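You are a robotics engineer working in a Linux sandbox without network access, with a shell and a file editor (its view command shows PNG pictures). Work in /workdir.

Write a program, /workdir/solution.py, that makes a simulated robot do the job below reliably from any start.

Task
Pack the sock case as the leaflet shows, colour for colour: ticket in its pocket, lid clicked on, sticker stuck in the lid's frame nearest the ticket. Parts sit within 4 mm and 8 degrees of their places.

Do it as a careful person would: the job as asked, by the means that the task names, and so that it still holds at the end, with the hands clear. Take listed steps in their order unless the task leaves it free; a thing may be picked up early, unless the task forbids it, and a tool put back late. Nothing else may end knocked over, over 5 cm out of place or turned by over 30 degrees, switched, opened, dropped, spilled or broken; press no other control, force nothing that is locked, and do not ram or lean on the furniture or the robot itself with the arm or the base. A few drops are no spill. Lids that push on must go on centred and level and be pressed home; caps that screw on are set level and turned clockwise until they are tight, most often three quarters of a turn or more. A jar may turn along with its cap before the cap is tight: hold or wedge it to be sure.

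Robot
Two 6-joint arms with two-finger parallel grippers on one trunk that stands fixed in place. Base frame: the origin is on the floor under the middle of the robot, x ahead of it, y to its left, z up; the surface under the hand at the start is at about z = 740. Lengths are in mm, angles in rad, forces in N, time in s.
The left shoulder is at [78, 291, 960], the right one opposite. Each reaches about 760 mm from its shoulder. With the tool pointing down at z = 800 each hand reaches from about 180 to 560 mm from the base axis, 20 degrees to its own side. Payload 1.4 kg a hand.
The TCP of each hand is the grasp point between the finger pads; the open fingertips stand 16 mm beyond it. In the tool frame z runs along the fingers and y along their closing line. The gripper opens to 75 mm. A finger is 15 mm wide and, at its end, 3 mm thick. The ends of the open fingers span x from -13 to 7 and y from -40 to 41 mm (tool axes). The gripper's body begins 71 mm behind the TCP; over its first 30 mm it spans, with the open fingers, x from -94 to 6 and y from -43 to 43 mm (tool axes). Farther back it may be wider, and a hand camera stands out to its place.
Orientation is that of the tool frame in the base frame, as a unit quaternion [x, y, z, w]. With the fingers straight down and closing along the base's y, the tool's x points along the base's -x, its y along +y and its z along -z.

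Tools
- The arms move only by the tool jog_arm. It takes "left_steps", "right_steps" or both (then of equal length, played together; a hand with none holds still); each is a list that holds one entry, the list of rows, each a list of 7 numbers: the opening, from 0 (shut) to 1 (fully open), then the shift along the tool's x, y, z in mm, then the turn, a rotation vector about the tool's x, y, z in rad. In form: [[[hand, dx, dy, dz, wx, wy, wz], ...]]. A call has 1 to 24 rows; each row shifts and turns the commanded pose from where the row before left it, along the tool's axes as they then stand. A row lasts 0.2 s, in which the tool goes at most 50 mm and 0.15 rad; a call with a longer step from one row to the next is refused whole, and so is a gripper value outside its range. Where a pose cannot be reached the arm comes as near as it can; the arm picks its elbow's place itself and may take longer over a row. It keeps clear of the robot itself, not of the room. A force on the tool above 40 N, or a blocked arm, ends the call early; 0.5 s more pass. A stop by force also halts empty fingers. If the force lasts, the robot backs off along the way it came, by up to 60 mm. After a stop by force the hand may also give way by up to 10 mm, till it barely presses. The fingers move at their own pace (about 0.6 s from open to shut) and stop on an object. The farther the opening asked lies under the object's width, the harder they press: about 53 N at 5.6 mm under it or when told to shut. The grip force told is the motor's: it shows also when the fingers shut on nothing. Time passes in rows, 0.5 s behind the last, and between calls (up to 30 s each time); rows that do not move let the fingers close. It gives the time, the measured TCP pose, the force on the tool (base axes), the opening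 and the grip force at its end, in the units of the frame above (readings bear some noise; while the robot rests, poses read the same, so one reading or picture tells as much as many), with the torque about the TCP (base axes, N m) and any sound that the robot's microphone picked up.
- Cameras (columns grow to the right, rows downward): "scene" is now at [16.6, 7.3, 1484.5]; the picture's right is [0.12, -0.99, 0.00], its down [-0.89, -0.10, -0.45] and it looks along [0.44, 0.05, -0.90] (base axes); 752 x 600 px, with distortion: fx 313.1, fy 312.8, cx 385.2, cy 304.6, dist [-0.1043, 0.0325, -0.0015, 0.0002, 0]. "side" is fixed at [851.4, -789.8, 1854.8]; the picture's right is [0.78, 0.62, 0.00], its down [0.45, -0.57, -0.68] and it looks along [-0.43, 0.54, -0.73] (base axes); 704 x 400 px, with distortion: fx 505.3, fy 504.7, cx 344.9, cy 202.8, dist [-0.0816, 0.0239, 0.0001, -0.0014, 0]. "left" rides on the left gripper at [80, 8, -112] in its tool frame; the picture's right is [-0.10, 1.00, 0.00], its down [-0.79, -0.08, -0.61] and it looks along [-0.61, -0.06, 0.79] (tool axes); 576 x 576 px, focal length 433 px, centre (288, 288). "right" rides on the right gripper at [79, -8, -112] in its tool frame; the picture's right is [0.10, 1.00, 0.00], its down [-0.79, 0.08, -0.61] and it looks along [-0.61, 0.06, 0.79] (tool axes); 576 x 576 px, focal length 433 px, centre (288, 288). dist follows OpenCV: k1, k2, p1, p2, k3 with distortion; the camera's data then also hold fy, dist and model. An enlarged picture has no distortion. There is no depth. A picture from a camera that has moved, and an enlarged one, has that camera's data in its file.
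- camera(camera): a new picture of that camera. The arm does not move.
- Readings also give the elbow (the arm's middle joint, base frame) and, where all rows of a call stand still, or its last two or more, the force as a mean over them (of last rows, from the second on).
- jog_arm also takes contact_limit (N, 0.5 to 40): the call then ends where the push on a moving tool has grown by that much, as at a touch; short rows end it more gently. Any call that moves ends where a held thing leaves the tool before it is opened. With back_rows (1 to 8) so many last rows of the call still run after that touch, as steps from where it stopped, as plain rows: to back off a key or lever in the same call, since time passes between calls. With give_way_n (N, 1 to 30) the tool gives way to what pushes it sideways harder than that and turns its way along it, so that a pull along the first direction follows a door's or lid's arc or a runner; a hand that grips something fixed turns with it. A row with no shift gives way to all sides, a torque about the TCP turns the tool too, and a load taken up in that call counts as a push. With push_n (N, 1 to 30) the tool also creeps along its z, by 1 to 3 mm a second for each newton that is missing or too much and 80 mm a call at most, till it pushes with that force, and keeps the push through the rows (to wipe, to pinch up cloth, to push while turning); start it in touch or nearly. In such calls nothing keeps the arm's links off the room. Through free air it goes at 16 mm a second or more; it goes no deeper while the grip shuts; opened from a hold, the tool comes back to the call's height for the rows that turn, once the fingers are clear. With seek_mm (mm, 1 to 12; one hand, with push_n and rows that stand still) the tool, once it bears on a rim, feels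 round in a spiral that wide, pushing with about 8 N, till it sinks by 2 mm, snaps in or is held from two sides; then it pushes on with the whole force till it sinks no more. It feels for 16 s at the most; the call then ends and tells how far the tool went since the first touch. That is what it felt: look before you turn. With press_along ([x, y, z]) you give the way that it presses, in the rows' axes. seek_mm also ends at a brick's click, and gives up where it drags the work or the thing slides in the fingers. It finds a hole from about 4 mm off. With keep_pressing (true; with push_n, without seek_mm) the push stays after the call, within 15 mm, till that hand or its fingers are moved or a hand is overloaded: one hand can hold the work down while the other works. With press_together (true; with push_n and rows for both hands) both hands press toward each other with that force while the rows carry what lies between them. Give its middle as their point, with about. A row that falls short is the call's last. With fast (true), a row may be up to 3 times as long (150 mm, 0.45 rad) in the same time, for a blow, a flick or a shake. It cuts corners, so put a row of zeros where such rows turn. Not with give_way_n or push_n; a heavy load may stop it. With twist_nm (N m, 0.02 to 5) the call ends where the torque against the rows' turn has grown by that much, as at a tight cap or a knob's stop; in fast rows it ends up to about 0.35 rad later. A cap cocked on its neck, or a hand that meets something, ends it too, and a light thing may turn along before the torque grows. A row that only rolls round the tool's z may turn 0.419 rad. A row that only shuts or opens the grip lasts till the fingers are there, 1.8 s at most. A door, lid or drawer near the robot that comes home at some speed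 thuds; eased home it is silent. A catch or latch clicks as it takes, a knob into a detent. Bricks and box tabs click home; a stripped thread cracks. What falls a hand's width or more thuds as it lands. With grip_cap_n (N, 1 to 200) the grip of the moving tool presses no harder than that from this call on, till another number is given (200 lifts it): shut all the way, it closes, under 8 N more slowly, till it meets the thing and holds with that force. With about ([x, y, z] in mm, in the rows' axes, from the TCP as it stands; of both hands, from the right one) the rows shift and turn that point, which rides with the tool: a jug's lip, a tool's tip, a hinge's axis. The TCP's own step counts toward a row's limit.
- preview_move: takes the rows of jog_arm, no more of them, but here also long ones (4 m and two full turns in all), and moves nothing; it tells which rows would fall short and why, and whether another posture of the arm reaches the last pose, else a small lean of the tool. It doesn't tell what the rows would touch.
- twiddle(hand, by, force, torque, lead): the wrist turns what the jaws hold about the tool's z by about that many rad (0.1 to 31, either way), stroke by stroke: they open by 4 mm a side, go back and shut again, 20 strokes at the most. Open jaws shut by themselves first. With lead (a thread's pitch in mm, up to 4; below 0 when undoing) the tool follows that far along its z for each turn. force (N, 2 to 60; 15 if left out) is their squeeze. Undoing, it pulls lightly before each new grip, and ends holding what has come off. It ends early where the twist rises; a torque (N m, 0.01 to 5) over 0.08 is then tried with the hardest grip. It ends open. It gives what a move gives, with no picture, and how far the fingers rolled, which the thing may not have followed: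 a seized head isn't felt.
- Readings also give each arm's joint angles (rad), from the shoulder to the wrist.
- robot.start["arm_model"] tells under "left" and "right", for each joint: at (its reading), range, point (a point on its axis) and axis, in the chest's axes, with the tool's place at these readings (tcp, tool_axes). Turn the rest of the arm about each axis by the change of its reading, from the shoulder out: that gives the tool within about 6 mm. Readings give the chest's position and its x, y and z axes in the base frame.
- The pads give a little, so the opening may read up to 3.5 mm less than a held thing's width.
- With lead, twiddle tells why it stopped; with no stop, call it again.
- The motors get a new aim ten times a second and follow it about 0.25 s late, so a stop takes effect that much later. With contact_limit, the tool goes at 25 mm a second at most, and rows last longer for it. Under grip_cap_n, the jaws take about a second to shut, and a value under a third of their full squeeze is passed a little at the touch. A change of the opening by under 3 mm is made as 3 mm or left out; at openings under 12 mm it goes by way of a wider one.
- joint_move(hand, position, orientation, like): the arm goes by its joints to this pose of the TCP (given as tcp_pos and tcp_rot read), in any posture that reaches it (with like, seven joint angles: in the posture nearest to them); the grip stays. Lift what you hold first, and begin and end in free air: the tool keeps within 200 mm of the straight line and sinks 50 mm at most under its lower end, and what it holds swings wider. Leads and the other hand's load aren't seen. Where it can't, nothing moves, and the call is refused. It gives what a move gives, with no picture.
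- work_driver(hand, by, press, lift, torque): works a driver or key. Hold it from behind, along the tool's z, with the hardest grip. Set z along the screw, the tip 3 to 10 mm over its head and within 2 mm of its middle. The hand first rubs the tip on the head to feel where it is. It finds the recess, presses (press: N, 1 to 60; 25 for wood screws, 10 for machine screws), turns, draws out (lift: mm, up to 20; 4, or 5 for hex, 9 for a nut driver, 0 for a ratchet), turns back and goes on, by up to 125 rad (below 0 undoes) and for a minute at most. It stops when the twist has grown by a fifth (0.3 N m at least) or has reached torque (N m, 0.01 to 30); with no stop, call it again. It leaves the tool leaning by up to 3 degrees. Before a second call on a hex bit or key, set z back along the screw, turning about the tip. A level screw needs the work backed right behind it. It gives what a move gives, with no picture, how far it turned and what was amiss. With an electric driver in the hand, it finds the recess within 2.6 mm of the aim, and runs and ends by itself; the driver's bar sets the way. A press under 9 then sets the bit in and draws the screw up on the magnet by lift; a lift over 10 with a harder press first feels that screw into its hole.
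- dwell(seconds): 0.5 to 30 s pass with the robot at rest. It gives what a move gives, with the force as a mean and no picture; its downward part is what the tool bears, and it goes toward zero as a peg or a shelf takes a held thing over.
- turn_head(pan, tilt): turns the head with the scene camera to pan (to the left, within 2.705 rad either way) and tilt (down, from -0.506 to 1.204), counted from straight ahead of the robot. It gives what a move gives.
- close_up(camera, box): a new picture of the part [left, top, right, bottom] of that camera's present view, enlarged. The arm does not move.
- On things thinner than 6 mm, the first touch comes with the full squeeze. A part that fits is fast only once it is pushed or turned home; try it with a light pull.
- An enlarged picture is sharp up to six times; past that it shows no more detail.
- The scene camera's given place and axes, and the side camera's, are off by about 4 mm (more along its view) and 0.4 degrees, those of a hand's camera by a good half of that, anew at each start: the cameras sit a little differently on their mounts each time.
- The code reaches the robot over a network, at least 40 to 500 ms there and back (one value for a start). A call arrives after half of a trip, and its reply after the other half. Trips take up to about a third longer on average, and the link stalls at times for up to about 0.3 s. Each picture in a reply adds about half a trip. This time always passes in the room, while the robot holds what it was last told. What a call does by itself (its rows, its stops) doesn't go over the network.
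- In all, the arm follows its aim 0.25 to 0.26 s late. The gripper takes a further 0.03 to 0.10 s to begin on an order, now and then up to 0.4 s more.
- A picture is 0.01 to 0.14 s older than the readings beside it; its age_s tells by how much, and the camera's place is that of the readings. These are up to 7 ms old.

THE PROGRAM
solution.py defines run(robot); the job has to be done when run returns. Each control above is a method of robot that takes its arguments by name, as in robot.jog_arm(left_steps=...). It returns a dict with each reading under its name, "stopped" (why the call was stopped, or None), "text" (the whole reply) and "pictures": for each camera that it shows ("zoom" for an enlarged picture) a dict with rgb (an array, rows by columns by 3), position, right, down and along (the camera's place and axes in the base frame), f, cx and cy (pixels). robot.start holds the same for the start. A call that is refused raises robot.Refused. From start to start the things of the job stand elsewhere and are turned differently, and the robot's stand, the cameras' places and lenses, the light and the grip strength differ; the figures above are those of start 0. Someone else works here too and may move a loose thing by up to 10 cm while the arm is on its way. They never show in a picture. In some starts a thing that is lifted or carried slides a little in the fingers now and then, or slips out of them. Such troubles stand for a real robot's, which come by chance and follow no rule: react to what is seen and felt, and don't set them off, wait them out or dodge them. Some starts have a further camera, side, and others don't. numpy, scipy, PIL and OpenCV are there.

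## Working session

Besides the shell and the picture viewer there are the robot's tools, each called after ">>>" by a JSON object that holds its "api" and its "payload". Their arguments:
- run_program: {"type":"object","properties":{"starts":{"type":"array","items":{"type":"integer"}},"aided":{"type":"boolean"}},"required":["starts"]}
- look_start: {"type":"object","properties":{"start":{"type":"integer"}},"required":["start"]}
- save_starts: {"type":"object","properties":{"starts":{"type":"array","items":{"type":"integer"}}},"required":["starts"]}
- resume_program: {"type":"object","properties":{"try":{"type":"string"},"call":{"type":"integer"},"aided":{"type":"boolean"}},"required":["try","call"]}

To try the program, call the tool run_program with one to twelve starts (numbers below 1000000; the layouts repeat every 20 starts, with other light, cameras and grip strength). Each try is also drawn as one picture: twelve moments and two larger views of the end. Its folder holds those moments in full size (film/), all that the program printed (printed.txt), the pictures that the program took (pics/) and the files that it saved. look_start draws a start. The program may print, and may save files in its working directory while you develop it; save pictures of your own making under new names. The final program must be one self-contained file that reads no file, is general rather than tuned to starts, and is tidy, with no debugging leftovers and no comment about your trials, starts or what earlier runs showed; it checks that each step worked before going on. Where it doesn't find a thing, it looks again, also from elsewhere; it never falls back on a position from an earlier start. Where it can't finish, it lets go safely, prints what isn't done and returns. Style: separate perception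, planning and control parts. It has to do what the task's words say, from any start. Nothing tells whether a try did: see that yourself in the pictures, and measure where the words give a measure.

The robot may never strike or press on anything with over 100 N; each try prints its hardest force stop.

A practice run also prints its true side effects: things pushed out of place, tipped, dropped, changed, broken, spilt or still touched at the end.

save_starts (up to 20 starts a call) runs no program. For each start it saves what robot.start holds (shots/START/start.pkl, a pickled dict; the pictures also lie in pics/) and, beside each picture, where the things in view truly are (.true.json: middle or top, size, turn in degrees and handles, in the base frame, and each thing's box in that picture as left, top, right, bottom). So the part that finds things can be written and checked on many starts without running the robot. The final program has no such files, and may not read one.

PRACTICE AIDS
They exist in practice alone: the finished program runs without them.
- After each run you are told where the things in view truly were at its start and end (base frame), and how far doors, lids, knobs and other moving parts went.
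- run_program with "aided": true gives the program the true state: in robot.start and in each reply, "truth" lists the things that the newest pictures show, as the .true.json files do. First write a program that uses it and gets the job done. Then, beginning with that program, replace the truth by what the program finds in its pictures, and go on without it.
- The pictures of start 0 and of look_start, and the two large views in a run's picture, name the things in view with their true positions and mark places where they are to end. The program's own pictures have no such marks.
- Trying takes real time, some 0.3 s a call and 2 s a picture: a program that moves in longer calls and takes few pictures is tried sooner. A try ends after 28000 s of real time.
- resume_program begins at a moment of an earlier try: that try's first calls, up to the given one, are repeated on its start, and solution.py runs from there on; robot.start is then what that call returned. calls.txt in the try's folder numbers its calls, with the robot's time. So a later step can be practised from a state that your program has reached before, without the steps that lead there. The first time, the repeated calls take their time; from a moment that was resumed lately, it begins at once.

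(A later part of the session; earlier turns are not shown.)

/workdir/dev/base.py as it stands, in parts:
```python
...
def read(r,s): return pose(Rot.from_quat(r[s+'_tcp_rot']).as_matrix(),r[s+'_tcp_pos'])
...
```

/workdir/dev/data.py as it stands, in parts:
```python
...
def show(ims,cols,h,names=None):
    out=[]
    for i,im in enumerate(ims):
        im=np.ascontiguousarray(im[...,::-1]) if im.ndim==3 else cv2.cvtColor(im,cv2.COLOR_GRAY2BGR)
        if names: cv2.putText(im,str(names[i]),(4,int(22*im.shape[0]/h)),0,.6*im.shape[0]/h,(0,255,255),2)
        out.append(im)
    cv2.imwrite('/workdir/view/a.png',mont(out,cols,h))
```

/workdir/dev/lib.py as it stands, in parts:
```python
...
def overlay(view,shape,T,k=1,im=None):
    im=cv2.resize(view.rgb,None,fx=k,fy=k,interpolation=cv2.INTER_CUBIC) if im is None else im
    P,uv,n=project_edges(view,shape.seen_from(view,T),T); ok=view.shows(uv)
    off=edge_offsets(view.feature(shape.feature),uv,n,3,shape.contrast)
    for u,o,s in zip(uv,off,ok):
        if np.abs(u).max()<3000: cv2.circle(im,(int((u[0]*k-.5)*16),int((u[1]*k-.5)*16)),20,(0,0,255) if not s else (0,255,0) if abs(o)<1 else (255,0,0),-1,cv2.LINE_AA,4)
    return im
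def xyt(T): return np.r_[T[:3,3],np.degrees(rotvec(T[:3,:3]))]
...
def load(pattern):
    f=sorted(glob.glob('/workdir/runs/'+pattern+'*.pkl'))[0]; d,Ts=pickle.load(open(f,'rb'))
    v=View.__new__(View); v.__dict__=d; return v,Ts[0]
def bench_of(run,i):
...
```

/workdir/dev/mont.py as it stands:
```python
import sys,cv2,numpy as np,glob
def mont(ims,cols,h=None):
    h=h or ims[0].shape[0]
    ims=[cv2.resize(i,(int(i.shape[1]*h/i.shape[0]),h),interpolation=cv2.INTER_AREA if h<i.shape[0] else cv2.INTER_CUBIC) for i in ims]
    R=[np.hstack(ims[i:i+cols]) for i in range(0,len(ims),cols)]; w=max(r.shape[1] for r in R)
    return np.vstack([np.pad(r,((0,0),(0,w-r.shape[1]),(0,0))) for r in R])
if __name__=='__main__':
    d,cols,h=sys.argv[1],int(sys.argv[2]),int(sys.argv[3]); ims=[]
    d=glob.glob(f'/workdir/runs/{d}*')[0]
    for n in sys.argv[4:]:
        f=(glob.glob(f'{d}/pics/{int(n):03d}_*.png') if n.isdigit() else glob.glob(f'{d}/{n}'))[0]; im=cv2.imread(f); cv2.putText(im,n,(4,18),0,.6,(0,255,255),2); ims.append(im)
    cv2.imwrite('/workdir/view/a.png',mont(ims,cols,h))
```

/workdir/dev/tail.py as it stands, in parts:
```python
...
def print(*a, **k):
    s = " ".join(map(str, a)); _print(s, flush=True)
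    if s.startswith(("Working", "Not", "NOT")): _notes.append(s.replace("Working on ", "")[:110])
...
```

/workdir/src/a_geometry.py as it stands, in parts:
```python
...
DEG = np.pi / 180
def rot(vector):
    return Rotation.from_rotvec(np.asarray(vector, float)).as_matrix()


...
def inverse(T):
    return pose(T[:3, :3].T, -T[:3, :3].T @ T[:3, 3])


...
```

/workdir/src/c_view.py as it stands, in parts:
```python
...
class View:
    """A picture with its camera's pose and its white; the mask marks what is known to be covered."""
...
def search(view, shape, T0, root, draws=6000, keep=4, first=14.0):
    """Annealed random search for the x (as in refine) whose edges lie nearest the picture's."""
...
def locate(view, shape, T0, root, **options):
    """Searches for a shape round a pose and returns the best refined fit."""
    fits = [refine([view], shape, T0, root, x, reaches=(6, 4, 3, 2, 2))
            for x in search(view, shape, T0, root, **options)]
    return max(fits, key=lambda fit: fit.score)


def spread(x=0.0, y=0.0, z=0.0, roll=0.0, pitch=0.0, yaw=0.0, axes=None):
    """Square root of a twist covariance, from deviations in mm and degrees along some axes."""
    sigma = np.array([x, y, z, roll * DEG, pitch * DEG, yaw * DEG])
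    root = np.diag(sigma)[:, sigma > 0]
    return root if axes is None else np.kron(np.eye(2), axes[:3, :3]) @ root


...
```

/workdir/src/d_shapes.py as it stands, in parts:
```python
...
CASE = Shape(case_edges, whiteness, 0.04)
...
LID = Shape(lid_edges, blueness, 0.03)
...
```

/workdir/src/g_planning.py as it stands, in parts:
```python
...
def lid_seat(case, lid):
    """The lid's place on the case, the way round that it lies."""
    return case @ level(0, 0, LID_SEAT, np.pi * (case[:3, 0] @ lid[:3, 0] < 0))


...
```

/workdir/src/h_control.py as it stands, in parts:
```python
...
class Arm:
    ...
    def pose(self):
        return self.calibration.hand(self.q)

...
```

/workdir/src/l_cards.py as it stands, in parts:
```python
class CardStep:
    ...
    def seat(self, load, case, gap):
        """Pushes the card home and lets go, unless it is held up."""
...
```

View /workdir/runs/040_start118/film.png

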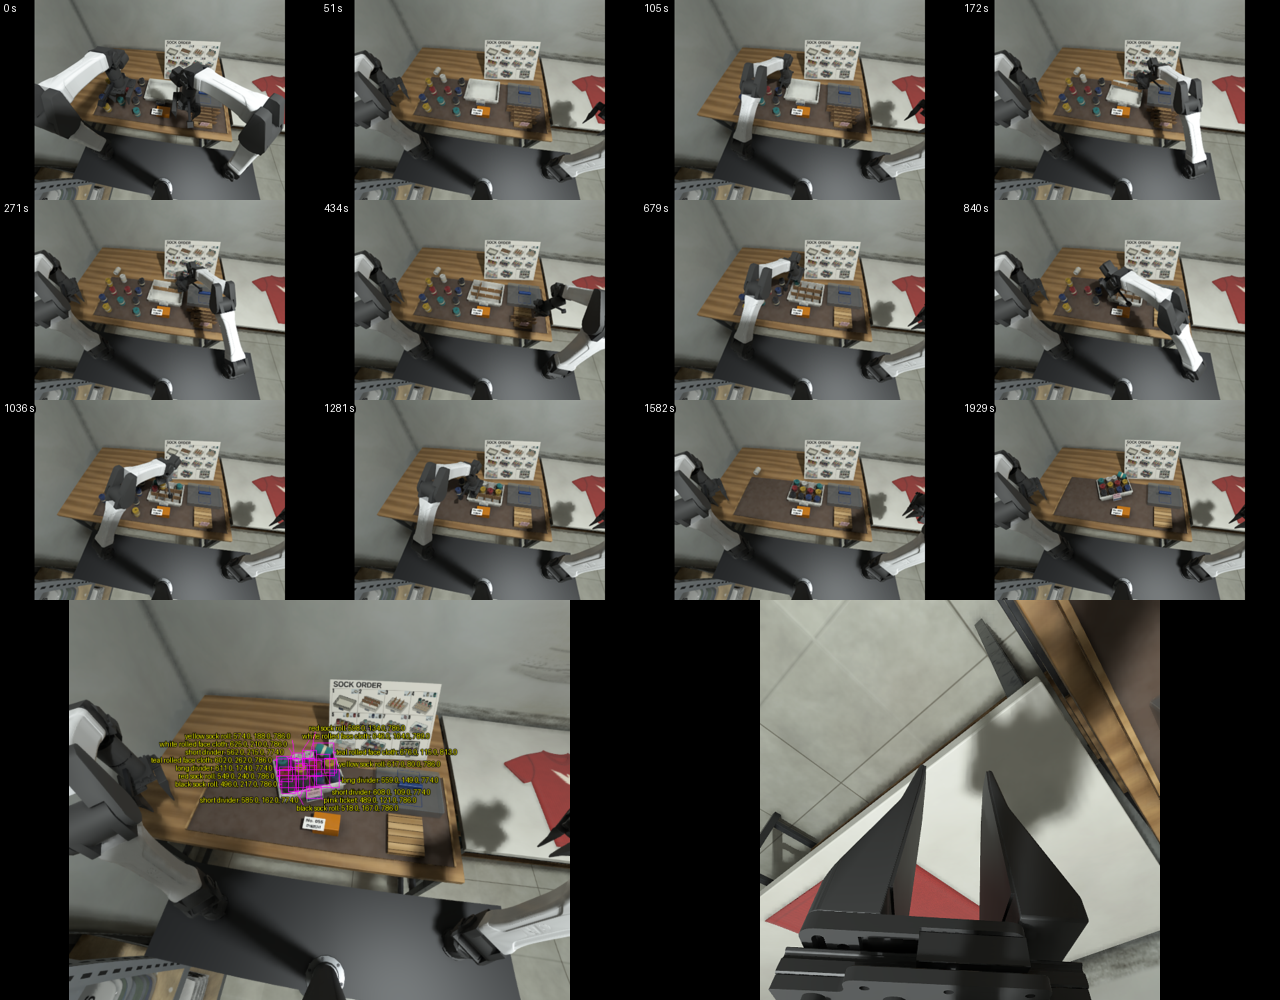

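```bash
cd /workdir; cat src/m_rolls.py; grep -nE '^==|^Working' runs/040_start118/printed.txt | cut -c1-150 | head -60
```

```text
def take_roll(bench, rolls, targets):
    """Takes that of some standing rolls which goes best to a target; returns the load and its sense."""
    move, roll = max(((plan_roll(bench.arms, roll.T[:3, 3], targets, bench.obstacles(roll)), roll)
                      for roll in rolls), key=lambda choice: choice[0].score)
    what = f"{roll.colour} roll"
    arm, grasp = feasible(move, what).arm, inverse(roll.T) @ move.pick
    arm.grip(ROLL_GAPS[0])
    arm.travel(raised(move.pick, 50), TRAVEL_HEIGHT)
    seen = bench.sight_roll(arm, arm.look(), roll)
    aim = pose(p=(seen - roll.T)[:3, 3]) @ move.pick
    hand = close_on(arm, aim, aim, ROLL_WIDTHS, what, ROLL_GRIP, (2, 1.5, 2, 1.2, 1.2, 5))
    held = inverse(hand) @ pose(roll.T[:3, :3], seen[:3, 3])
    held[1, 3] = 0
    bench.loose.remove(roll)
    bench.vacated.append(roll.T[:2, 3])
    return Load(arm, held, inverse(bench.case) @ move.place @ inverse(grasp), ROLL_WIDTHS), roll.sense


class RollsStep:
    """The rolls go into their cells row by row; those that get nudged are centred again."""

    name = "the rolls in the middle of their cells"

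    def __init__(self, bench, cells):
        self.bench, self.drift = bench, np.zeros(3)
        self.cells = [CellStep(bench, colour, cell, self.drift) for colour, cell in cells]
        self.open = list(self.cells)

    def take(self):
        bench = self.bench
        bench.find_rolls()
        while self.open:
            keep(bench, self, 18 - len(self.open))  #D
            cell = min(self.open, key=lambda cell: (-cell.cell[0, 3], not cell.ready()))
            print("==", 18 - len(self.open), cell.name, max(a.time for a in bench.arms))  #D
            self.open.remove(cell)
            if not cell.ready():
                bench.find_rolls(cell.colour)
            if cell.ready() or perform(bench, RightingStep(bench, cell.colour)):
                perform(bench, cell)

    def done(self):
        print("== 18 recheck")  #D
        self.open = [cell for cell in self.cells if not cell.done()]
        return not self.open


class CellStep:
    """A roll of one colour goes into the middle of its cell; drift is how far rolls tend to land off."""

    def __init__(self, bench, colour, cell, drift):
        self.bench, self.colour, self.cell, self.drift = bench, colour, cell, drift
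        self.what, self.name = f"{colour} roll", f"a {colour} roll in its cell"
        self.released = self.off = None
        self.sense, self.fresh, self.tolerance = 1, False, 2.3

    def ready(self):
        return bool(self.released or self.bench.standing(self.colour))

    def take(self):
        if self.released and self.off is None and self.done():
            return None
        return self.centre() if self.released else self.fetch()

    def fetch(self):
        bench = self.bench
        bench.find_case()
        bench.find_rolls(self.colour)
        if not self.ready():
            raise Trouble(f"no standing {self.what} is found")
        load, self.sense = take_roll(bench, bench.standing(self.colour),
                                     [apply(bench.case, self.cell[:3, 3] - self.drift)])
        return load

    def put(self, load):
        bench, arm = self.bench, load.arm
        arm.travel(load.hand(raised(bench.case @ load.place, 76)), TRAVEL_HEIGHT)
        view = arm.look()
        load.check(view, roll_shape(view, load.pose, self.sense), self.what, (2.5, 0.5, 2.5, 0.5, 1, 2),
                   0.25 * bench.strictness)
        case = bench.sight_case(arm, view, [roll_outline(load.pose)])
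        seat = load.hand(case @ load.place)
        arm.move(raised(seat, 49), step=8)
        arm.settle(raised(seat, 49), (1.2, 1.2, 2, 1.5, 1.5, 8), load.held[:3, 3])
        arm.move(raised(seat, 10), step=8, free=False)
        if (arm.pose - seat)[2, 3] > 25:
            raise Trouble(f"the {self.what} doesn't go into its cell")
        bench.packed.append(self.cell)
        self.fresh = True
        self.set_down(arm, load.held[:3, 3], seat)

    def set_down(self, arm, middle, seat, *way):
        """Lets the roll go just over its seat; middle is its point in the hand."""
        try:
            if way:
                arm.move(*way, step=2, free=False)
            arm.settle(raised(seat, 3.5), (0.8, 0.8, 1.5, 1.5, 1.5, 8), middle, tries=6)
        finally:
            self.released = arm, middle, inverse(self.bench.case) @ raised(arm.pose, (seat - arm.pose)[2, 3])
            arm.grip(ROLL_GAPS[1])
        arm.move(raised(arm.pose, 35), step=10, free=False)

    def centre(self):
        """Takes the roll again much as it was let go, and shifts it by what it lies off."""
        (arm, middle, hand), case = self.released, self.bench.case
        off, self.off = self.off, None
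        arm.grip(ROLL_GAPS[1])
        arm.travel(raised(case @ hand, 35), TRAVEL_HEIGHT)
        grasp = raised(case @ hand, 5)
        close_on(arm, grasp, grasp, ROLL_WIDTHS, self.what, ROLL_GRIP, (1, 1, 2, 1.2, 1.2, 3))
        seat = pose(p=-case[:3, :3] @ off) @ arm.pose
        self.set_down(arm, middle, seat, raised(seat, 5))
        self.released = arm, middle, shift(z=-5) @ self.released[2]

    def views(self):
        """Pictures of the case, each with the case's pose in it: the head's, then the hands'."""
        bench = self.bench
        bench.find_case()
        yield bench.shown, bench.case
        for arm, view in bench.hand_views(apply(bench.case @ self.cell, Z * ROLL_HALF), 260.0):
            mask = view.mask.copy()
            case, view.mask = bench.sight_case(arm, view, least=0.4), mask
            yield view, case

    def done(self):
        """Looks at the cell; notes by how much its roll lies off, or that it is empty."""
        if self.released is None:
            return False
        for view, case in self.views():
            top = case @ self.cell @ shift(z=GROOVE_TOP)
            tops = find_spirals(view, top, (8, 8), self.sense)
            print("  cell", [(round(float(a), 2), xyt(inverse(top) @ T)[:2], roll_colour(view, T) if view.white is not None else "") for a, T in tops], self.drift)  #D
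            if tops:
                break
        else:
            self.bench.packed = [cell for cell in self.bench.packed if cell is not self.cell]
            self.released = None
            return False
        off = (inverse(top) @ tops[0][1])[:3, 3]
        self.drift += 0.25 * off * self.fresh
        self.fresh = False
        if np.linalg.norm(off) > self.tolerance:
            self.off = off
            self.tolerance = min(self.tolerance + 0.2, 3.3)
            return False
        self.tolerance = max(self.tolerance, 2.9)
        return True


class RightingStep:
    """A roll that lies on its side is stood up on the mat; one that is in the way is set aside first."""

    def __init__(self, bench, colour):
        self.bench, self.colour = bench, colour
        self.what, self.name = f"lying {colour} roll", f"a {colour} roll stood up"
        self.laid = None

    def take(self):
        bench = self.bench
        if self.done():
            return None
        source = bench.find_lying_roll(self.colour, self.laid)
        spots = bench.free_spots()
        if not len(spots):
            raise Trouble(f"there is no room for the {self.what}")
        arm = min(bench.arms, key=lambda arm: np.linalg.norm(arm.kinematics.base - source[:3, 3])
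                  + np.linalg.norm(arm.kinematics.base[:2] - spots[0]))
        move, target = plan_righting(arm, source, spots, bench.obstacles())
        behind = source[:3, 3] + 120 * arm.inward(source)
        in_way = [roll for roll in bench.loose if np.linalg.norm(roll.T[:3, 3] - behind) < 100]
        if move.merit < 0 and in_way:
            spot = max(spots, key=lambda spot: np.linalg.norm(spot - behind[:2]))
            return take_roll(bench, in_way, [(*spot, MAT + ROLL_HALF)])[0]
        feasible(move, self.what)
        arm.grip(arm.FULL_GAP)
        aim = pose(p=(self.sight(arm, move.pick, source) - source)[:3, 3]) @ move.pick
        deep = arm.farthest(aim, 12 if move.merit < 0.3 else 0)
        print("   deeper", (deep - aim)[:3, 3])  #D
        hand = close_on(arm, deep, deep, ROLL_WIDTHS, self.what, ROLL_GRIP, (2.5, 2.5, 2.5, 2.5, 2.5, 2.5))
        held = inverse(hand) @ aim @ inverse(move.place) @ target
        held[1, 3] = 0
        return Load(arm, held, inverse(bench.case) @ target, ROLL_WIDTHS)

    def sight(self, arm, pick, source):
        """Brings the hand over its grasp and returns where its camera, there or higher up, shows the roll."""
        over = raised(pick, 48)
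        higher = plan_view(arm, source[:3, 3], heading(pick) + np.pi, 220, self.bench.obstacles())
        for T in (over, higher)[:1 + (higher is not None)]:
            arm.travel(T, TRAVEL_HEIGHT)
            view = arm.look()
            fit, seen = refine_lying(view, source, 18)
            print("   sight", fit, xyt(inverse(source) @ seen)); dump("lying", view)  #D
            if fit > 0.6:
                break
        else:
            if self.bench.strictness == 1:
                raise Trouble(f"the {arm.side} hand's camera doesn't show the {self.what} where it should be")
            seen = source
        if T is not over:
            arm.travel(over, TRAVEL_HEIGHT)
        return seen

    def put(self, load):
        arm, hand = load.arm, load.hand(self.bench.case @ load.place)
        arm.travel(raised(hand, 40), TRAVEL_HEIGHT + 20)
        arm.move(raised(hand, -3), step=4, free=False)
        print("   down", xyt(inverse(self.bench.case @ load.place) @ load.pose), arm.force)  #D
        arm.look()  #D
        arm.relax()
        arm.grip(arm.FULL_GAP)
        self.laid = load.pose
        arm.move(raised(arm.pose, 48), step=8, free=False)

    def done(self):
        self.bench.find_rolls()
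        return bool(self.bench.standing(self.colour))


1:== 0 the things found and within reach 0.0
35:== 1 the long divider in its place 128.8
114:== 2 the long divider in its place 281.7
144:== 3 the short divider in its place 353.5
174:== 4 the short divider in its place 418.6
228:== 5 the short divider in its place 548.0
271:== 6 the rolls in the middle of their cells 647.9
273:== 6 a teal roll in its cell 647.9
287:== 7 a white roll in its cell 692.8
307:== 8 a teal roll in its cell 771.1
321:== 9 a white roll in its cell 821.0
339:Working on a white roll stood up: no hand can move the lying white roll
344:Working on a white roll stood up: no hand can move the lying white roll
349:Working on a white roll stood up: no hand can move the lying white roll
354:Working on a white roll stood up: no hand can move the lying white roll
359:Working on a white roll stood up: no hand can move the lying white roll
364:Working on a white roll stood up: no hand can move the lying white roll
369:Working on a white roll stood up: no hand can move the lying white roll
374:Working on a white roll stood up: no hand can move the lying white roll
379:Working on a white roll stood up: no hand can move the lying white roll
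380:== 10 a red roll in its cell 896.8
401:== 11 a yellow roll in its cell 1012.0
415:== 12 a red roll in its cell 1058.7
442:== 13 a yellow roll in its cell 1145.3
462:== 14 a black roll in its cell 1227.4
482:== 15 a black roll in its cell 1300.7
496:== 16 a blue roll in its cell 1352.2
516:== 17 a blue roll in its cell 1428.6
556:== 18 recheck
580:== 17 a white roll in its cell 1549.2
605:Working on a white roll stood up: the left arm was stopped: stopped in row 12 (left hand): the held thing left the tool; the commanded pose is now
621:== 18 recheck
646:== 19 the ticket in its place 1724.6
663:== 20 the lid clicked on 1792.9
679:Working on the lid clicked on: the lid rests on the case's rim
683:Working on the lid clicked on: the right hand's camera doesn't show the case where it should be
686:Working on the lid clicked on: the right arm can't reach there
688:Working on the lid clicked on: the right arm can't reach there
690:Working on the lid clicked on: the right arm can't reach there
692:Working on the lid clicked on: the right arm can't reach there
694:Working on the lid clicked on: the right arm can't reach there
696:Working on the lid clicked on: the right arm can't reach there
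698:Working on the lid clicked on: the right arm can't reach there
700:Working on the lid clicked on: the right arm can't reach there
```

```bash
cd /workdir; sed -n '321,339p;580,686p' runs/040_start118/printed.txt | cut -c1-190 | grep -v '^ *(array' | grep -v '^  cell'
```

```text
== 9 a white roll in its cell 821.0
  rolls [('red', 491, 464), ('blu', 511, 265), ('yel', 344, 451), ('red', 511, 347), ('blu', 415, 512), ('bla', 426, 263), ('bla', 606, 266), ('yel', 571, 529)]
  rolls [('red', 491, 464), ('blu', 511, 265), ('yel', 344, 451), ('red', 511, 347), ('blu', 415, 512), ('bla', 426, 263), ('bla', 606, 266), ('yel', 571, 529)]
  rolls [('red', 491, 464), ('blu', 511, 265), ('yel', 344, 451), ('red', 511, 347), ('blu', 415, 512), ('bla', 426, 263), ('bla', 606, 266), ('yel', 571, 529)]
  rolls [('red', 491, 464), ('blu', 511, 265), ('yel', 344, 451), ('red', 511, 347), ('blu', 415, 512), ('bla', 426, 263), ('bla', 606, 266), ('yel', 571, 529)]
  lying 0.8462545871734619 [721.7 524.4 763.5]
  top -0.2932656160990237 -0.1077939483009866
  plan yellow roll left 1.0 pitch 30
   sight yellow roll 0.75 0.62 [ 0.58 -1.47 -0.68] [ 0.34 -0.58 -1.37]
     settle 0 [ 2.5  1.3  1.5 -0.3  0.1  0.1]
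     settle 0 [-0.1  0.6  0.7 -0.3  0.1 -0.2]
   gap 46.2 [ 0.9 -0.   0.2  0.1 -0.1  0.4]
   down [ 4.5 -0.  -3.9  0.5 -0.2  0.7] [-1.6 -2.1  8.8]
  rolls [('red', 491, 465), ('yel', 343, 237), ('blu', 511, 265), ('yel', 344, 451), ('red', 511, 347), ('bla', 426, 263), ('blu', 415, 512), ('bla', 606, 266)]
  rolls [('red', 491, 465), ('yel', 343, 237), ('blu', 511, 265), ('yel', 344, 451), ('red', 511, 347), ('blu', 415, 512), ('bla', 426, 263), ('bla', 606, 266)]
  lying 0.8485084772109985 [721.7 524.4 763.5]
  top -0.29562057953305804 -0.10627256447903122
  plan lying white roll left -0.15 pitch 53
Working on a white roll stood up: no hand can move the lying white roll
== 17 a white roll in its cell 1549.2
  rolls []
  rolls []
  rolls []
  rolls []
  lying 0.8455082178115845 [721.7 524.4 763.5]
  top -0.2922062234025098 -0.10474809383023215
  plan lying white roll left 0.23 pitch 51
   sight 0.698451042175293 [ 0.  -1.4 -2.8 -0.  -0.  -0. ]
   deeper [11.3   4.03  0.  ]
     settle 1 [-2.7  1.7 -3.   0.2 -0.4 -0.1]
     settle 0 [-0.1 -1.4  0.2 -0.  -0.3  0.2]
   gap 49.8 [ 7.   1.   3.5  0.2  0.5 -0.3]
   down [ 5.  -1.1  1.1 -0.  -0.1  0.1] [-1.2  0.5  1.4]
  rolls []
  rolls []
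  lying 0.9036432504653931 [434.6 386.5 772.5]
  top -0.03954618826973555 0.0068666551666379805
  plan lying white roll left 0.97 pitch 35
   sight 0.7263282537460327 [ 0.   0.1  0.2 -0.1 -0.  -0. ]
   deeper [0. 0. 0.]
     settle 0 [-0.2  0.3  0.1  0.  -0.   0.2]
     settle 0 [-0.3 -0.7  0.4  0.4  0.1 -0.1]
   gap 45.8 [-0.2  0.   1.6 -0.2  0.2  0.3]
   ! stopped in row 12 (left hand): the held thing left the tool; the commanded pose is now the measured one
Working on a white roll stood up: the left arm was stopped: stopped in row 12 (left hand): the held thing left the tool; the commanded pose is now the measured one
  rolls [('whi', 439, 300)]
  rolls [('whi', 439, 300)]
  find case [537.5  60.6 749.    0.    0.   -3.7] 0.9
  rolls [('whi', 439, 300)]
  plan white roll left 0.29 pitch 40
   sight white roll 0.42 0.72 [-1.22  0.45 -0.8 ] [-3.58  0.82  0.16]
     settle 0 [2.5 0.2 0.5 0.4 0.4 0. ]
     settle 0 [ 0.8  1.  -0.3  0.1  0.6 -0. ]
   gap 45.8 [-0.6 -0.9  0.5 -0.1 -0.6  0. ]
   held 0.54 29 [ 1.5  0.3 -0.7  0.8  0.5 -0.7] | 0.55 30 [ 1.5  0.3 -0.7  0.8  0.6 -0.7]
   sight case 1.0 14 [ 0.6 -1.2  0.6 -0.2 -0.1 -0.1]
     settle 0 [ 0.3  1.1 -0.8 -0.3  0.1  0.4]
     settle 2 [-0.1 -0.3 -1.3 -0.2 -0.2  0.1]
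  find case [537.6  60.7 749.    0.    0.   -3.7] 0.87
== 18 recheck
  find case [537.5  60.7 749.    0.    0.   -3.7] 0.88
  find case [537.6  60.7 749.    0.    0.   -3.7] 0.87
  find case [537.5  60.6 749.    0.    0.   -3.7] 0.88
  find case [537.6  60.7 749.    0.    0.   -3.7] 0.87
  find case [537.5  60.7 749.    0.    0.   -3.7] 0.89
  find case [537.6  60.7 749.    0.    0.   -3.7] 0.88
  find case [537.5  60.6 749.    0.    0.   -3.7] 0.87
  find case [537.6  60.7 749.    0.    0.   -3.7] 0.87
  find case [537.5  60.7 749.    0.    0.   -3.7] 0.88
  find case [537.5  60.7 749.    0.    0.   -3.7] 0.89
  find case [537.6  60.7 749.    0.    0.   -3.7] 0.87
  find case [537.5  60.7 749.    0.    0.   -3.7] 0.88
== 19 the ticket in its place 1724.6
  find case [537.6  60.7 749.    0.    0.   -3.7] 0.88
  find rack [ 381.9 -209.7  749.     0.     0.     0.5] 0.77
  plan ticket right 1.0 pitch 25
   sight rack 0.88 159 [-7.3  3.1  0.4  0.1  0.6  0.4]
   racked 0.83 45 [ 0.4 -0.2 -0.1  0.  -0.   0.1]
     settle 0 [ 1.6  0.7  0.9  0.  -0.2  0.1]
     settle 0 [-0.4 -0.1  0.2 -0.  -0.1  0.1]
   gap 0.6 [-0.3 -0.5  0.4 -0.  -0.   0.2]
   held 0.9 66 [-0.3 -1.7 -0.7 -0.5 -0.  -0.1] | 0.89 68 [-0.2 -3.7 -2.7 -0.8  0.  -0. ]
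   sight case 0.93 52 [-1.9  1.8  0.4  0.1  0.2  0.4]
     settle 3 [-0.2  0.9  0.6 -0.1  0.1  0. ]
   at [ 2.5  8.4 18.8] [13.3 -0.2 -0.2] [-6.9 -2.8  0.1]
   at [ 0.4  1.3 12.2] [ 0.3 -0.6  0.2] [ 0.5 -0.3  1.8]
   at [-1.   2.4  1.8] [ 0.1 -0.4  0.1] [ 0.5 -1.7  5.4]
  find case [537.6  60.7 749.    0.    0.   -3.7] 0.84
  seated 0.84 [-0.2  0.7  0.1 -0.8 -0.  -0. ] 1.8 [36]
== 20 the lid clicked on 1792.9
  find case [537.6  60.7 749.    0.    0.   -3.7] 0.84
  find lid [ 560.  -218.9  749.     0.     0.     0.1] 1.0
  plan lid right 0.61 pitch 50
   sight lid 0.89 147 [-1.   3.9  2.9  0.2 -0.1  0.2]
     settle 0 [-0.7 -0.3 -0.9 -0.3  0.1  0.1]
     settle 1 [ 0.6 -0.3  0.2 -0.3  0.6 -0. ]
   gap 15.6 [ 0.4  1.2  0.7  0.4 -0.3 -0.2]
   held 0.79 119 [-0.3 -0.5 -4.4  1.7  0.1  0.1] | 0.78 125 [-0.3 -0.5 -4.4  1.8  0.1  0.1]
   sight case 0.8 4 [ 0.5  0.9  1.3  0.2 -0.2  0.1]
     settle 3 [-0.5 -0.   0.   0.2 -0.3 -0. ]
     settle 3 [-0.3  1.1  0.2  0.   0.   0.1]
   in [ 6.3  3.6 20.9  3.  -4.  -0.4] [ 2.1 -0.4  4.1]
   down [ 8.5  8.1  8.3  1.2 -1.3 -0.2] [ 5.1 -0.1  3.2]
   down [ 8.1  7.6 10.   1.3 -1.3 -0.3] [-10.3  -5.5  -0.4]
   down [ 6.1  8.3  9.7  1.7 -1.2 -0.2] [-11.1  -5.5  -1.2]
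Working on the lid clicked on: the lid rests on the case's rim
  find case [537.5  60.7 749.    0.    0.   -3.7] 0.83
   held 0.72 97 [ 0.7 -4.3 -4.2 -0.9 -0.7 -0.5] | 0.71 100 [ 0.7 -4.7 -4.3 -1.  -0.7 -0.5]
   sight case 0.0 0 [0. 0. 0. 0. 0. 0.]
Working on the lid clicked on: the right hand's camera doesn't show the case where it should be
  find case [530.7  60.8 749.    0.    0.   -0.2] 0.14
  find case [579.3 162.8 749.    0.    0.   23.7] 0.75
Working on the lid clicked on: the right arm can't reach there
```

```bash
cd /workdir; for d in runs/038_* runs/039_* runs/040_*; do echo "$(basename $d) $(awk '/^== 20/{f=1} /^== 21/{f=0} f' $d/printed.txt | grep -E 'plan lid|  held|sight case|  in \[|  down \[|  snap' | sed -E 's/\|.*//; s/ +/ /g; s/\] \[.*/]/' | head -7 | tr '\n' ';')"; done | cut -c1-330
```

```text
038_start62  plan lid right 1.0 pitch 5; held 0.91 138 [-0.6 -2. 1.3 -0.4 0.4 0.1] ; sight case 0.63 62 [ 3.3 0.3 3.7 -0.1 -0.3 0.1]; in [ 0.6 -0.8 13. -2.1 2.8 -0.2]; down [-0. 0. 2.3 0.6 -0.1 -0.4]; snap True [ 0.9 0.5 0.8 0.7 -0.3 -0.4];
038_start63  plan lid right 1.0 pitch 20; held 1.0 178 [-0.7 0.4 0.8 -0.4 0.5 -0.1] ; sight case 0.67 34 [-0.2 1.4 0.9 0.4 -0.1 0.2]; in [-0.5 -0.5 10.6 -1.8 3.1 0. ]; down [-0.3 0.2 2.4 0.2 -0.2 -0.1]; snap True [ 0.4 0.3 1. 0.2 -0.4 -0.1];
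038_start64  plan lid right 0.92 pitch 25; held 1.0 176 [-0.6 1.1 1.5 0.3 0.6 -0.2] ; sight case 0.72 31 [-1. 0.7 0.6 0.2 0.2 -0.2]; in [ 1.1 2.3 11.8 2.5 -3.1 0.1]; down [ 0.8 2.5 2.5 0.1 0.1 -0.2]; snap True [ 0.7 2.4 0.5 0.2 0. -0.3];
038_start69  plan lid right 1.0 pitch 5; held 0.92 146 [-0.6 0.3 0.7 -0. 0.5 0. ] ; sight case 0.7 70 [ 0.8 0.3 1.3 0.1 -0.2 0.1]; in [-0.2 -0.4 13.3 -2.4 2.9 -0.2]; down [-1.6 -0.3 3.2 -0. 0.1 -0.3]; snap True [-2. -0.4 1.6 -0.1 0.2 -0.2];
038_start76  plan lid right 1.0 pitch 20; held 0.98 171 [-0.4 -3.4 -2.9 -1.1 0.2 -0.2] ; sight case 0.7 38 [ 0.2 1.2 0.1 0.4 -0.1 0.2]; in [-0.3 -1.1 12.7 -2.3 2.9 -0.2]; down [ 0.6 -1.8 3.5 -0.1 -0.2 -0.3]; snap True [ 1.3 -2.2 1.3 -0.1 -0.2 -0.4];
038_start79  plan lid right 1.0 pitch 15; held 1.0 162 [-0.2 -2.4 -5.3 -0.6 0. -0.1] ; sight case 0.65 53 [ 2.5 1.9 0.9 0.1 -0.2 -0.1]; in [ 0.4 0.9 14.3 -2. 2.8 -0.1]; down [ 1. -0.1 2.3 0.1 -0.5 -0.1]; snap True [ 2.8 0.6 0.4 0.1 -0.6 -0.1];
038_start95  plan lid right 1.0 pitch 5; held 0.9 137 [-0.4 -0.6 1.8 -0.6 0.3 -0.2] ; sight case 0.66 64 [ 1.6 1.8 2.1 0.3 -0.1 0.2]; in [ 0.4 0.1 12.7 -1.8 2.4 -0.1]; down [ 0.3 0.5 2.6 0.2 -0.6 -0.1]; snap True [ 1.8 0.8 1. 0.3 -0.9 -0.1];
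038_start97  plan lid right 1.0 pitch 15; held 1.0 174 [ 0.1 0.4 1. -0. 0. -0.2] ; sight case 0.64 48 [-1.1 0.9 -0.1 0.3 0. 0.1]; in [-0.3 1.6 15.4 2.3 -3. 0.1]; down [ 2.8 0.8 2.8 0.3 0.1 -0. ]; snap True [2.4 0.7 1.2 0.4 0.2 0.1];
039_start60  plan lid right 1.0 pitch 10; held 1.0 173 [ 0.5 -0.9 -0.4 -0.1 -0.4 -0.1] ; sight case 0.59 57 [ 2.4 2.3 1.9 0.3 -0.3 0. ]; in [-1.8 -0.9 11.5 1.7 -2.3 0. ]; down [-0.8 -1.3 -1.2 -0.2 0.2 -0.1]; snap True [-2.4 -1.2 -1.9 -0.1 0.6 -0.1];
039_start65  plan lid right 1.0 pitch 15; held 1.0 172 [ 0.2 -0.1 1. 0.1 -0.2 0.1] ; sight case 0.72 38 [ 0.5 0.8 -0.2 0.4 -0.1 -0.1]; in [-0.1 -0. 14.7 2.2 -2.8 -0.2]; down [ 2.6 3.4 11.4 0.4 -0.8 -0.2]; down [ 4. 4.3 11.9 0.7 -1.2 -0. ]; down [ 2.4 6.2 10.5 1. -0.6 -0.4];
039_start66  plan lid right 1.0 pitch 5; held 0.96 157 [-0. 0.2 0.4 -0.3 0.1 -0. ] ; sight case 0.66 65 [ 3.3 0.6 3.3 -0. -0.4 -0. ]; in [-0.9 -1.1 12.6 1.7 -2.6 -0.5]; down [ 0.1 0.9 11.3 -0.1 -0.2 0.2]; down [ 0.4 1.5 9. -0.3 -0.5 -0.1]; down [-0.8 3.1 7.2 -0.5 -0.2 0.1];
039_start67  plan lid right 1.0 pitch 20; held 0.91 150 [-0.3 -0.9 0.6 -0.3 0.2 0.2] ; sight case 0.67 32 [ 1. 0.5 0.5 0.2 -0.1 0.1]; in [ 1.8 -1.5 15.8 1.5 -3.4 -0.3]; down [ 0.6 4.6 8.9 0.6 0.2 -0.4]; down [ 1.2 5.4 9.9 1.1 -0.3 -0.5]; down [ 4. 10. 9.1 1.9 -0.7 -0.7];
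039_start68  plan lid right 0.96 pitch 0; held 0.93 147 [-0.4 0.5 0.9 -0.4 0.4 -0.1] ; sight case 0.68 67 [ 1. -1.2 0.7 -0. -0.2 0.1]; in [ 0.6 2.4 12.8 2. -2.9 -0.1]; down [ 1.4 2.1 1.9 -0.1 0.1 0.1]; snap True [ 0.3 2.5 1.3 0.2 0.1 -0. ];
039_start70  plan lid right 1.0 pitch 20; held 0.97 170 [ 0. -1.7 0.7 -0. 0. -0.1] ; sight case 0.69 34 [ 1.2 0.9 -0.4 0.2 -0.1 -0. ]; in [-0.6 -0.5 12.7 1.8 -2.6 -0.2]; down [-1.4 -0.6 1.8 -0.2 0.6 -0.1]; snap True [-2. -1.1 1.1 -0.2 0.6 -0.1];
039_start81  plan lid right 0.5 pitch 45; held 0.82 138 [ 0. -0.1 -0. 0.2 -0.3 -0.1] ; sight case 0.78 7 [-0.2 1.3 0.7 0.3 -0. -0. ]; in [ 0.9 2.5 12.7 2.2 -3. -0.1]; down [1.5 2. 2.5 0.3 0.3 0. ]; snap True [1.1 1.9 0.5 0.4 0.1 0. ];
039_start98 
040_start118  plan lid right 0.61 pitch 50; held 0.79 119 [-0.3 -0.5 -4.4 1.7 0.1 0.1] ; sight case 0.8 4 [ 0.5 0.9 1.3 0.2 -0.2 0.1]; in [ 6.3 3.6 20.9 3. -4. -0.4]; down [ 8.5 8.1 8.3 1.2 -1.3 -0.2]; down [ 8.1 7.6 10. 1.3 -1.3 -0.3]; down [ 6.1 8.3 9.7 1.7 -1.2 -0.2];
040_start138  plan lid right 0.69 pitch 45; held 0.83 133 [ 0.1 -2.1 0.4 0. -0.2 0.1] ; sight case 0.75 6 [-0.1 1. -0. 0.2 0. -0.1]; in [ 0.1 1.5 9.6 2.5 -2.7 -0.2]; down [-0.4 1.7 1.4 -0.2 0.5 -0.1]; snap True [-1. 1.3 -0.7 -0.2 0.4 0.2];
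040_start60  plan lid right 1.0 pitch 10; held 0.98 171 [ 0.3 -1.5 0.3 -0.3 -0.2 -0.1] ; sight case 0.64 59 [ 2.6 2.7 1.7 0.5 -0.3 -0.1]; in [-1.7 -1. 5.9 1.7 -2.5 -0.1]; down [-1.4 -1.7 -1.8 -0. 0.1 -0.1]; snap True [-2.9 -1.3 -1.8 -0. 0.4 0. ];
040_start65  plan lid right 1.0 pitch 15;
040_start67  plan lid right 1.0 pitch 20; held 0.92 158 [-0.2 -0.9 0.1 0. 0.1 -0.1] ; sight case 0.67 33 [ 0.8 0.5 0.4 0.2 -0.1 0.1]; in [ 0.2 0.5 12. 2.2 -3. -0.1]; down [-0.8 1.1 1.9 -0.1 0.4 -0.3]; snap True [-1. 0.9 0.2 -0.1 0.3 -0.3];
040_start68  plan lid right 0.97 pitch 0; held 0.95 152 [-0.3 0.1 0.5 -0.2 0.3 -0.3] ; sight case 0.7 69 [ 0.4 -0.8 0.1 0. -0.1 0.1]; in [-1.4 0.3 11.8 2.1 -2.7 0. ]; down [ 1.4 1.2 3.2 -0.2 0.1 -0.1]; snap True [ 0.7 1. 1.6 -0.1 0.2 -0.1];
040_start81  plan lid right 0.51 pitch 45; plan lid right -2.15 pitch 45; plan lid right -2.15 pitch 45; plan lid right -2.15 pitch 45; plan lid right -2.15 pitch 45; plan lid right -2.15 pitch 45; plan lid right -2.15 pitch 45;
040_start98  plan lid right 0.9 pitch 40; held 0.9 157 [-0.3 -0.4 0.3 0.3 0.3 -0.1] ; sight case 0.56 10 [-2.4 0.2 0.2 0. 0.3 0.2]; in [ 2.8 1.6 10. 2.3 -3.2 -0.2]; down [ 3.3 2.3 3.1 0.2 0.1 -0.2]; snap True [ 2.1 1.3 1. -0.1 0.3 0.1];
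```

```bash
cd /workdir; ls runs/040_start118 | grep '^d.*png' | tail -32 | head -14; grep -n "close_up\|camera" runs/040_start118/calls.txt | awk '$2>1790 && $2<1870' | head -20; ls runs/040_start118/pics | grep png | tail -28 | tr '\n' ' '
```

```text
d184_case.png
d185_case.png
d186_case.png
d187_case.png
d188_case.png
d189_case.png
d190_case.png
d191_case.png
d192_rack.png
d193_rack.png
d194_racked.png
d195_held.png
d196_case.png
d197_case.png
922:922 1793.0 s close_up
923:923 1793.5 s close_up
924:924 1794.0 s close_up
928:928 1806.0 s camera
935:935 1821.7 s camera
945:945 1837.6 s close_up
924_zoom.png 925_zoom.png 926_zoom.png 927_zoom.png 930_left.png 936_left.png 946_zoom.png 947_zoom.png 948_zoom.png 949_zoom.png 950_zoom.png 951_zoom.png 952_zoom.png 953_zoom.png 954_zoom.png 955_zoom.png 956_zoom.png 957_zoom.png 958_zoom.png 959_zoom.png 960_zoom.png 964_right.png 970_right.png 973_right.png 988_zoom.png 989_zoom.png 990_zoom.png 994_right.png 
```

```bash
cd /workdir; ls runs/040_start118/pics | grep png | sort -n | awk -F_ '$1>=1000' | head -14 | tr '\n' ' '; ls runs/040_start118 | grep '^d.*png' | tail -18 | tr '\n' ' '; sed -n '918,960p' runs/040_start118/calls.txt | tr '\n' ';'
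```

```text
1001_right.png 1011_zoom.png 1022_zoom.png 1026_right.png 1030_zoom.png 1031_zoom.png 1032_zoom.png 1033_zoom.png 1034_zoom.png 1035_zoom.png 1036_zoom.png 1037_zoom.png 1038_zoom.png 1039_zoom.png d198_seated.png d199_case.png d200_lid.png d201_lid.png d202_held.png d203_case.png d204_case.png d205_held.png d206_case.png d207_case.png d208_case.png d209_case.png d210_case.png d211_case.png d212_case.png d213_case.png d214_case.png d215_case.png 918 1784.0 s jog_arm;919 1789.4 s jog_arm;920 1792.0 s jog_arm;921 1792.9 s joint_move;922 1793.0 s close_up;923 1793.5 s close_up;924 1794.0 s close_up;925 1795.8 s jog_arm;926 1801.3 s jog_arm;927 1805.9 s jog_arm;928 1806.0 s camera;929 1808.4 s jog_arm;930 1810.3 s jog_arm;931 1811.5 s jog_arm;932 1812.9 s jog_arm;933 1818.4 s jog_arm;934 1821.6 s jog_arm;935 1821.7 s camera;936 1825.1 s jog_arm;937 1826.3 s jog_arm;938 1827.5 s jog_arm;939 1828.7 s jog_arm;940 1830.8 s jog_arm;941 1832.0 s jog_arm;942 1833.2 s jog_arm;943 1834.5 s jog_arm;944 1837.5 s jog_arm;945 1837.6 s close_up;946 1841.5 s jog_arm;947 1844.5 s jog_arm;948 1850.0 s jog_arm;949 1852.2 s jog_arm;950 1857.7 s jog_arm;951 1862.1 s jog_arm;952 1867.6 s jog_arm;953 1870.8 s jog_arm;954 1871.7 s joint_move;955 1871.8 s close_up;956 1877.6 s jog_arm;957 1883.0 s jog_arm;958 1885.1 s jog_arm;959 1885.2 s camera;960 1891.7 s jog_arm;
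```

```bash
cd /workdir; python3 dev/mont.py 040_start118 2 480 1011 'd202*png' 'd203*png' 1022
```

```text
(no output)
```

View /workdir/view/a.png

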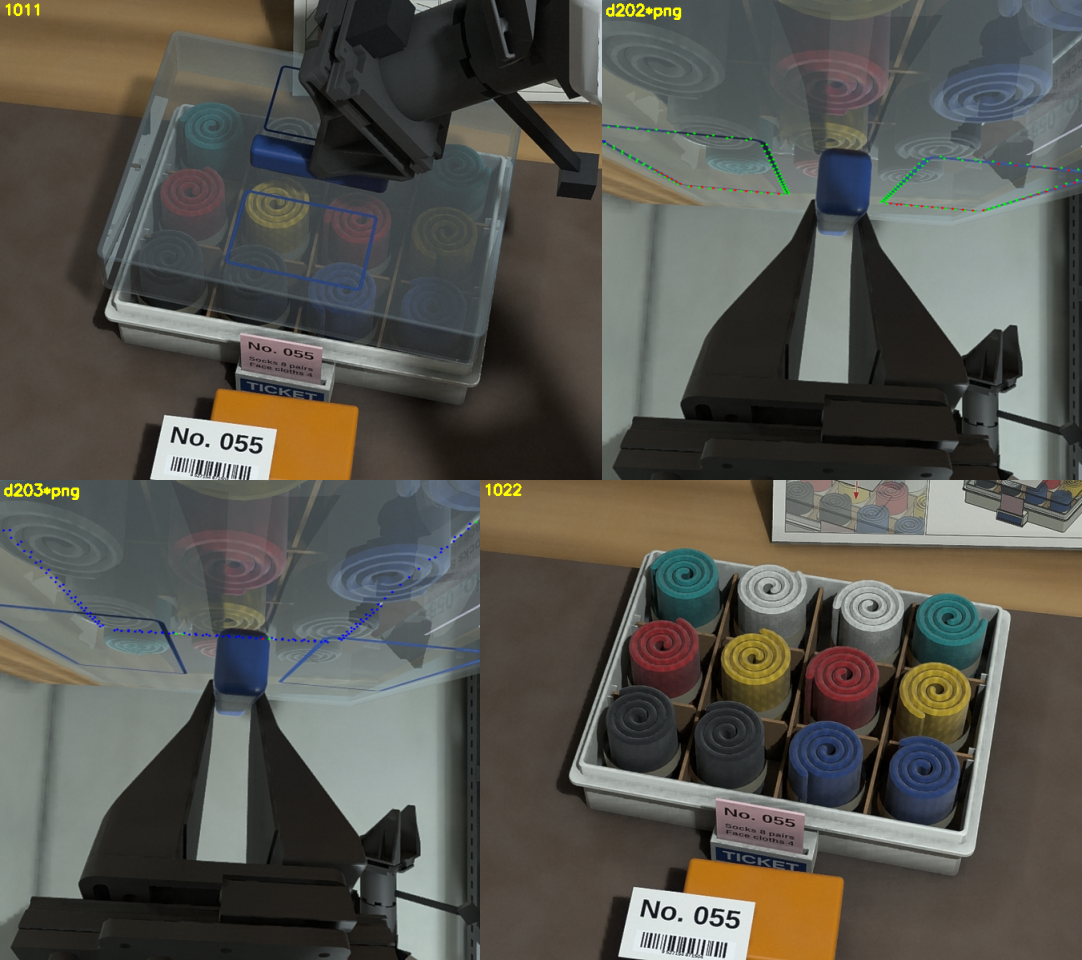

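```bash
cd /workdir; cat dev/data.py | head -40; cat runs/040_start118/pics/1011_zoom.json | head -c 900; ls dev
```

```text
import pickle,glob,cv2,numpy as np
from mont import mont
STARTS=[1,2,4,6,9,11,13,15,16,17,18,19]
def get(s): return pickle.load(open(f'/workdir/runs/011_start{s}/log.pkl','rb'))
def show(ims,cols,h,names=None):
    out=[]
    for i,im in enumerate(ims):
        im=np.ascontiguousarray(im[...,::-1]) if im.ndim==3 else cv2.cvtColor(im,cv2.COLOR_GRAY2BGR)
        if names: cv2.putText(im,str(names[i]),(4,int(22*im.shape[0]/h)),0,.6*im.shape[0]/h,(0,255,255),2)
        out.append(im)
    cv2.imwrite('/workdir/view/a.png',mont(out,cols,h))
{"position": [22.4, 10.3, 1490.5], "right": [0.1491, -0.9888, 0.0], "down": [-0.8415, -0.1269, -0.5251], "along": [0.5192, 0.0783, -0.851], "f": 1605.8, "cx": 345.8, "cy": 428.0, "age_s": 0.11}G.pkl
V.pkl
base.py
build.sh
cal.pkl
cal1.py
cal2.py
cal3.py
cal4.py
cases.pkl
check.py
ctl.py
d001_white roll.pkl
d001_white roll.png
d002_white roll.pkl
d002_white roll.png
d003_white roll.pkl
d003_white roll.png
d004_white roll.pkl
d004_white roll.png
d005_white roll.pkl
d005_white roll.png
d006_white roll.pkl
d006_white roll.png
d007_white roll.pkl
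d007_white roll.png
d008_white roll.pkl
d008_white roll.png
d009_white roll.pkl
d009_white roll.png
d010_white roll.pkl
d010_white roll.png
d011_white roll.pkl
d011_white roll.png
d012_white roll.pkl
d012_white roll.png
d013_white roll.pkl
d013_white roll.png
d014_white roll.pkl
d014_white roll.png
d015_white roll.pkl
d015_white roll.png
d016_white roll.pkl
d016_white roll.png
data.py
e1.py
e13.py
e14.py
e15.py
e16.py
e17.py
e18.py
e19.py
e2.py
e3.py
e4.py
e5.py
e6.py
e7.py
e8.py
f1.py
f2.py
feas.py
feas2.py
feas3.py
fit0.py
fr1.py
ideal.py
k_job_024.py
k_job_old.py
lib.py
log.sh
mont.py
only.py
p1.py
plot.py
prep.py
r10.py
r4.py
r5.py
r6.py
r7.py
r8.py
r9.py
reach.py
reach2.py
resume.json
resume.py
roll1.py
roll2.py
roll3.py
rolltop.npy
shares.py
src_v1
sub.py
sum.sh
t1.py
t10.py
t11.py
t2.py
t20.py
t21.py
t22.py
t23.py
t24.py
t25.py
t26.py
t27.py
t3.py
t30.py
t31.py
t32.py
t33.py
t34.py
t35.py
t36.py
t37.py
t4.py
t40.py
t41.py
t42.py
t43.py
t44.py
t45.py
t46.py
t47.py
t48.py
t49.py
t5.py
t50.py
t6.py
t7.py
t8.py
t9.py
tail.py
tri1.py
v1.py
x1.py
x7.pkl
```

```bash
cd /workdir/dev; rm -f d0*_*.pkl d0*_*.png; cat > t60.py <<'E'
from lib import *
import json,re,os
def pics_of(run):
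    d='/workdir/runs/'+run
    calls=[l.split() for l in open(d+'/calls.txt') if re.search('camera|close_up',l)]
    P=sorted([f for f in glob.glob(d+'/pics/*.png') if not os.path.basename(f).startswith('000')],key=lambda f:int(os.path.basename(f).split('_')[0]))
    assert len(P)==len(calls),(len(P),len(calls))
    return [(float(c[1]),f) for c,f in zip(calls,P)]
def view_of(f,b):
    j=json.load(open(f[:-4]+'.json')); j['rgb']=cv2.imread(f)[...,::-1].copy()
    v=View(j,b.scene.white); v.T=b.scene.correction@v.reported; return v
if __name__=='__main__':
  ims=[]
  for d in sorted(glob.glob('/workdir/runs/03[89]_*')+glob.glob('/workdir/runs/040_*')):
    run=os.path.basename(d)
    if not os.path.exists(d+'/state20.pkl'): continue
    b=bench_of(run,20); t0=pickle.load(open(d+'/state20.pkl','rb'))[-1]
    txt=open(d+'/printed.txt').read().split('== 20')[1]
    m=re.search(r'   in \[([^\]]*)\]',txt)
    if not m: continue
    hand=np.array(m.group(1).split(),float)
    P=[f for t,f in pics_of(run) if t>t0]
    k=[i for i in range(2,len(P)) if 'zoom' in P[i] and 'right' in P[i-1] and 'right' in P[i-2]][0]
    v=view_of(P[k],b); seat=lid_seat(b.case,b.lid)
    T=seat@pose(rot(hand[3:]*DEG),hand[:3])
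    c=locate(v,CASE,b.case,spread(3,3,yaw=2))
    f=locate(v,LID,T,spread(4,4,4,1.5,1.5,1),draws=4000)
    flip=np.diag([1,1,1,1,1,1]) if seat[:3,0]@b.case[:3,0]>0 else np.diag([-1,-1,1,-1,-1,1])
    print(run,'hand',flip@hand,'head',np.round(flip@xyt(inverse(seat)@f.T),1),round(f.share,2),np.round(np.sqrt(np.diag(f.cov))*[1,1,1,57,57,57],1),'case',np.round(xyt(inverse(b.case)@c.T)[[0,1,5]],1),round(c.share,2))
    if run[-3:] in('118','138','t66','t60'): ims.append(overlay(v,LID,f.T))
  show(ims,3,420)
E
python3 t60.py
```

```text
038_start62 hand [ 0.6 -0.8 13.  -2.1  2.8 -0.2] head [-0.9  0.  14.5  1.5 -2.4 -0.3] 0.51 [1.  0.5 1.4 0.4 0.3 0.1] case [-0.1  0.1  0. ] 0.71
038_start63 hand [-0.5 -0.5 10.6 -1.8  3.1  0. ] head [-1.3 -0.7 12.9  0.5 -2.7 -0.6] 0.47 [1.  0.7 1.2 0.7 0.3 0.4] case [-0.1 -0.  -0. ] 0.65
038_start64 hand [ 1.1  2.3 11.8  2.5 -3.1  0.1] head [-0.7 -0.4 12.6  2.4 -3.  -0.1] 0.51 [1.1 0.4 1.3 0.5 0.4 0.2] case [-0.1  0.1  0. ] 0.53
038_start69 hand [-0.2 -0.4 13.3 -2.4  2.9 -0.2] head [-2.9  0.1 13.6  1.3 -2.4 -0.6] 0.57 [1.1 0.4 1.4 0.4 0.3 0.1] case [-0.1  0.1 -0. ] 0.68Traceback (most recent call last):
  File "/workdir/dev/t60.py", line 23, in <module>
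    k=[i for i in range(2,len(P)) if 'zoom' in P[i] and 'right' in P[i-1] and 'right' in P[i-2]][0]
      ~~~~~~~~~~~~~~~~~~~~~~~~~~~~~~~~~~~~~~~~~~~~~~~~~~~~~~~~~~~~~~~~~~~~~~~~~~~~~~~~~~~~~~~~~~^^^
IndexError: list index out of range
```

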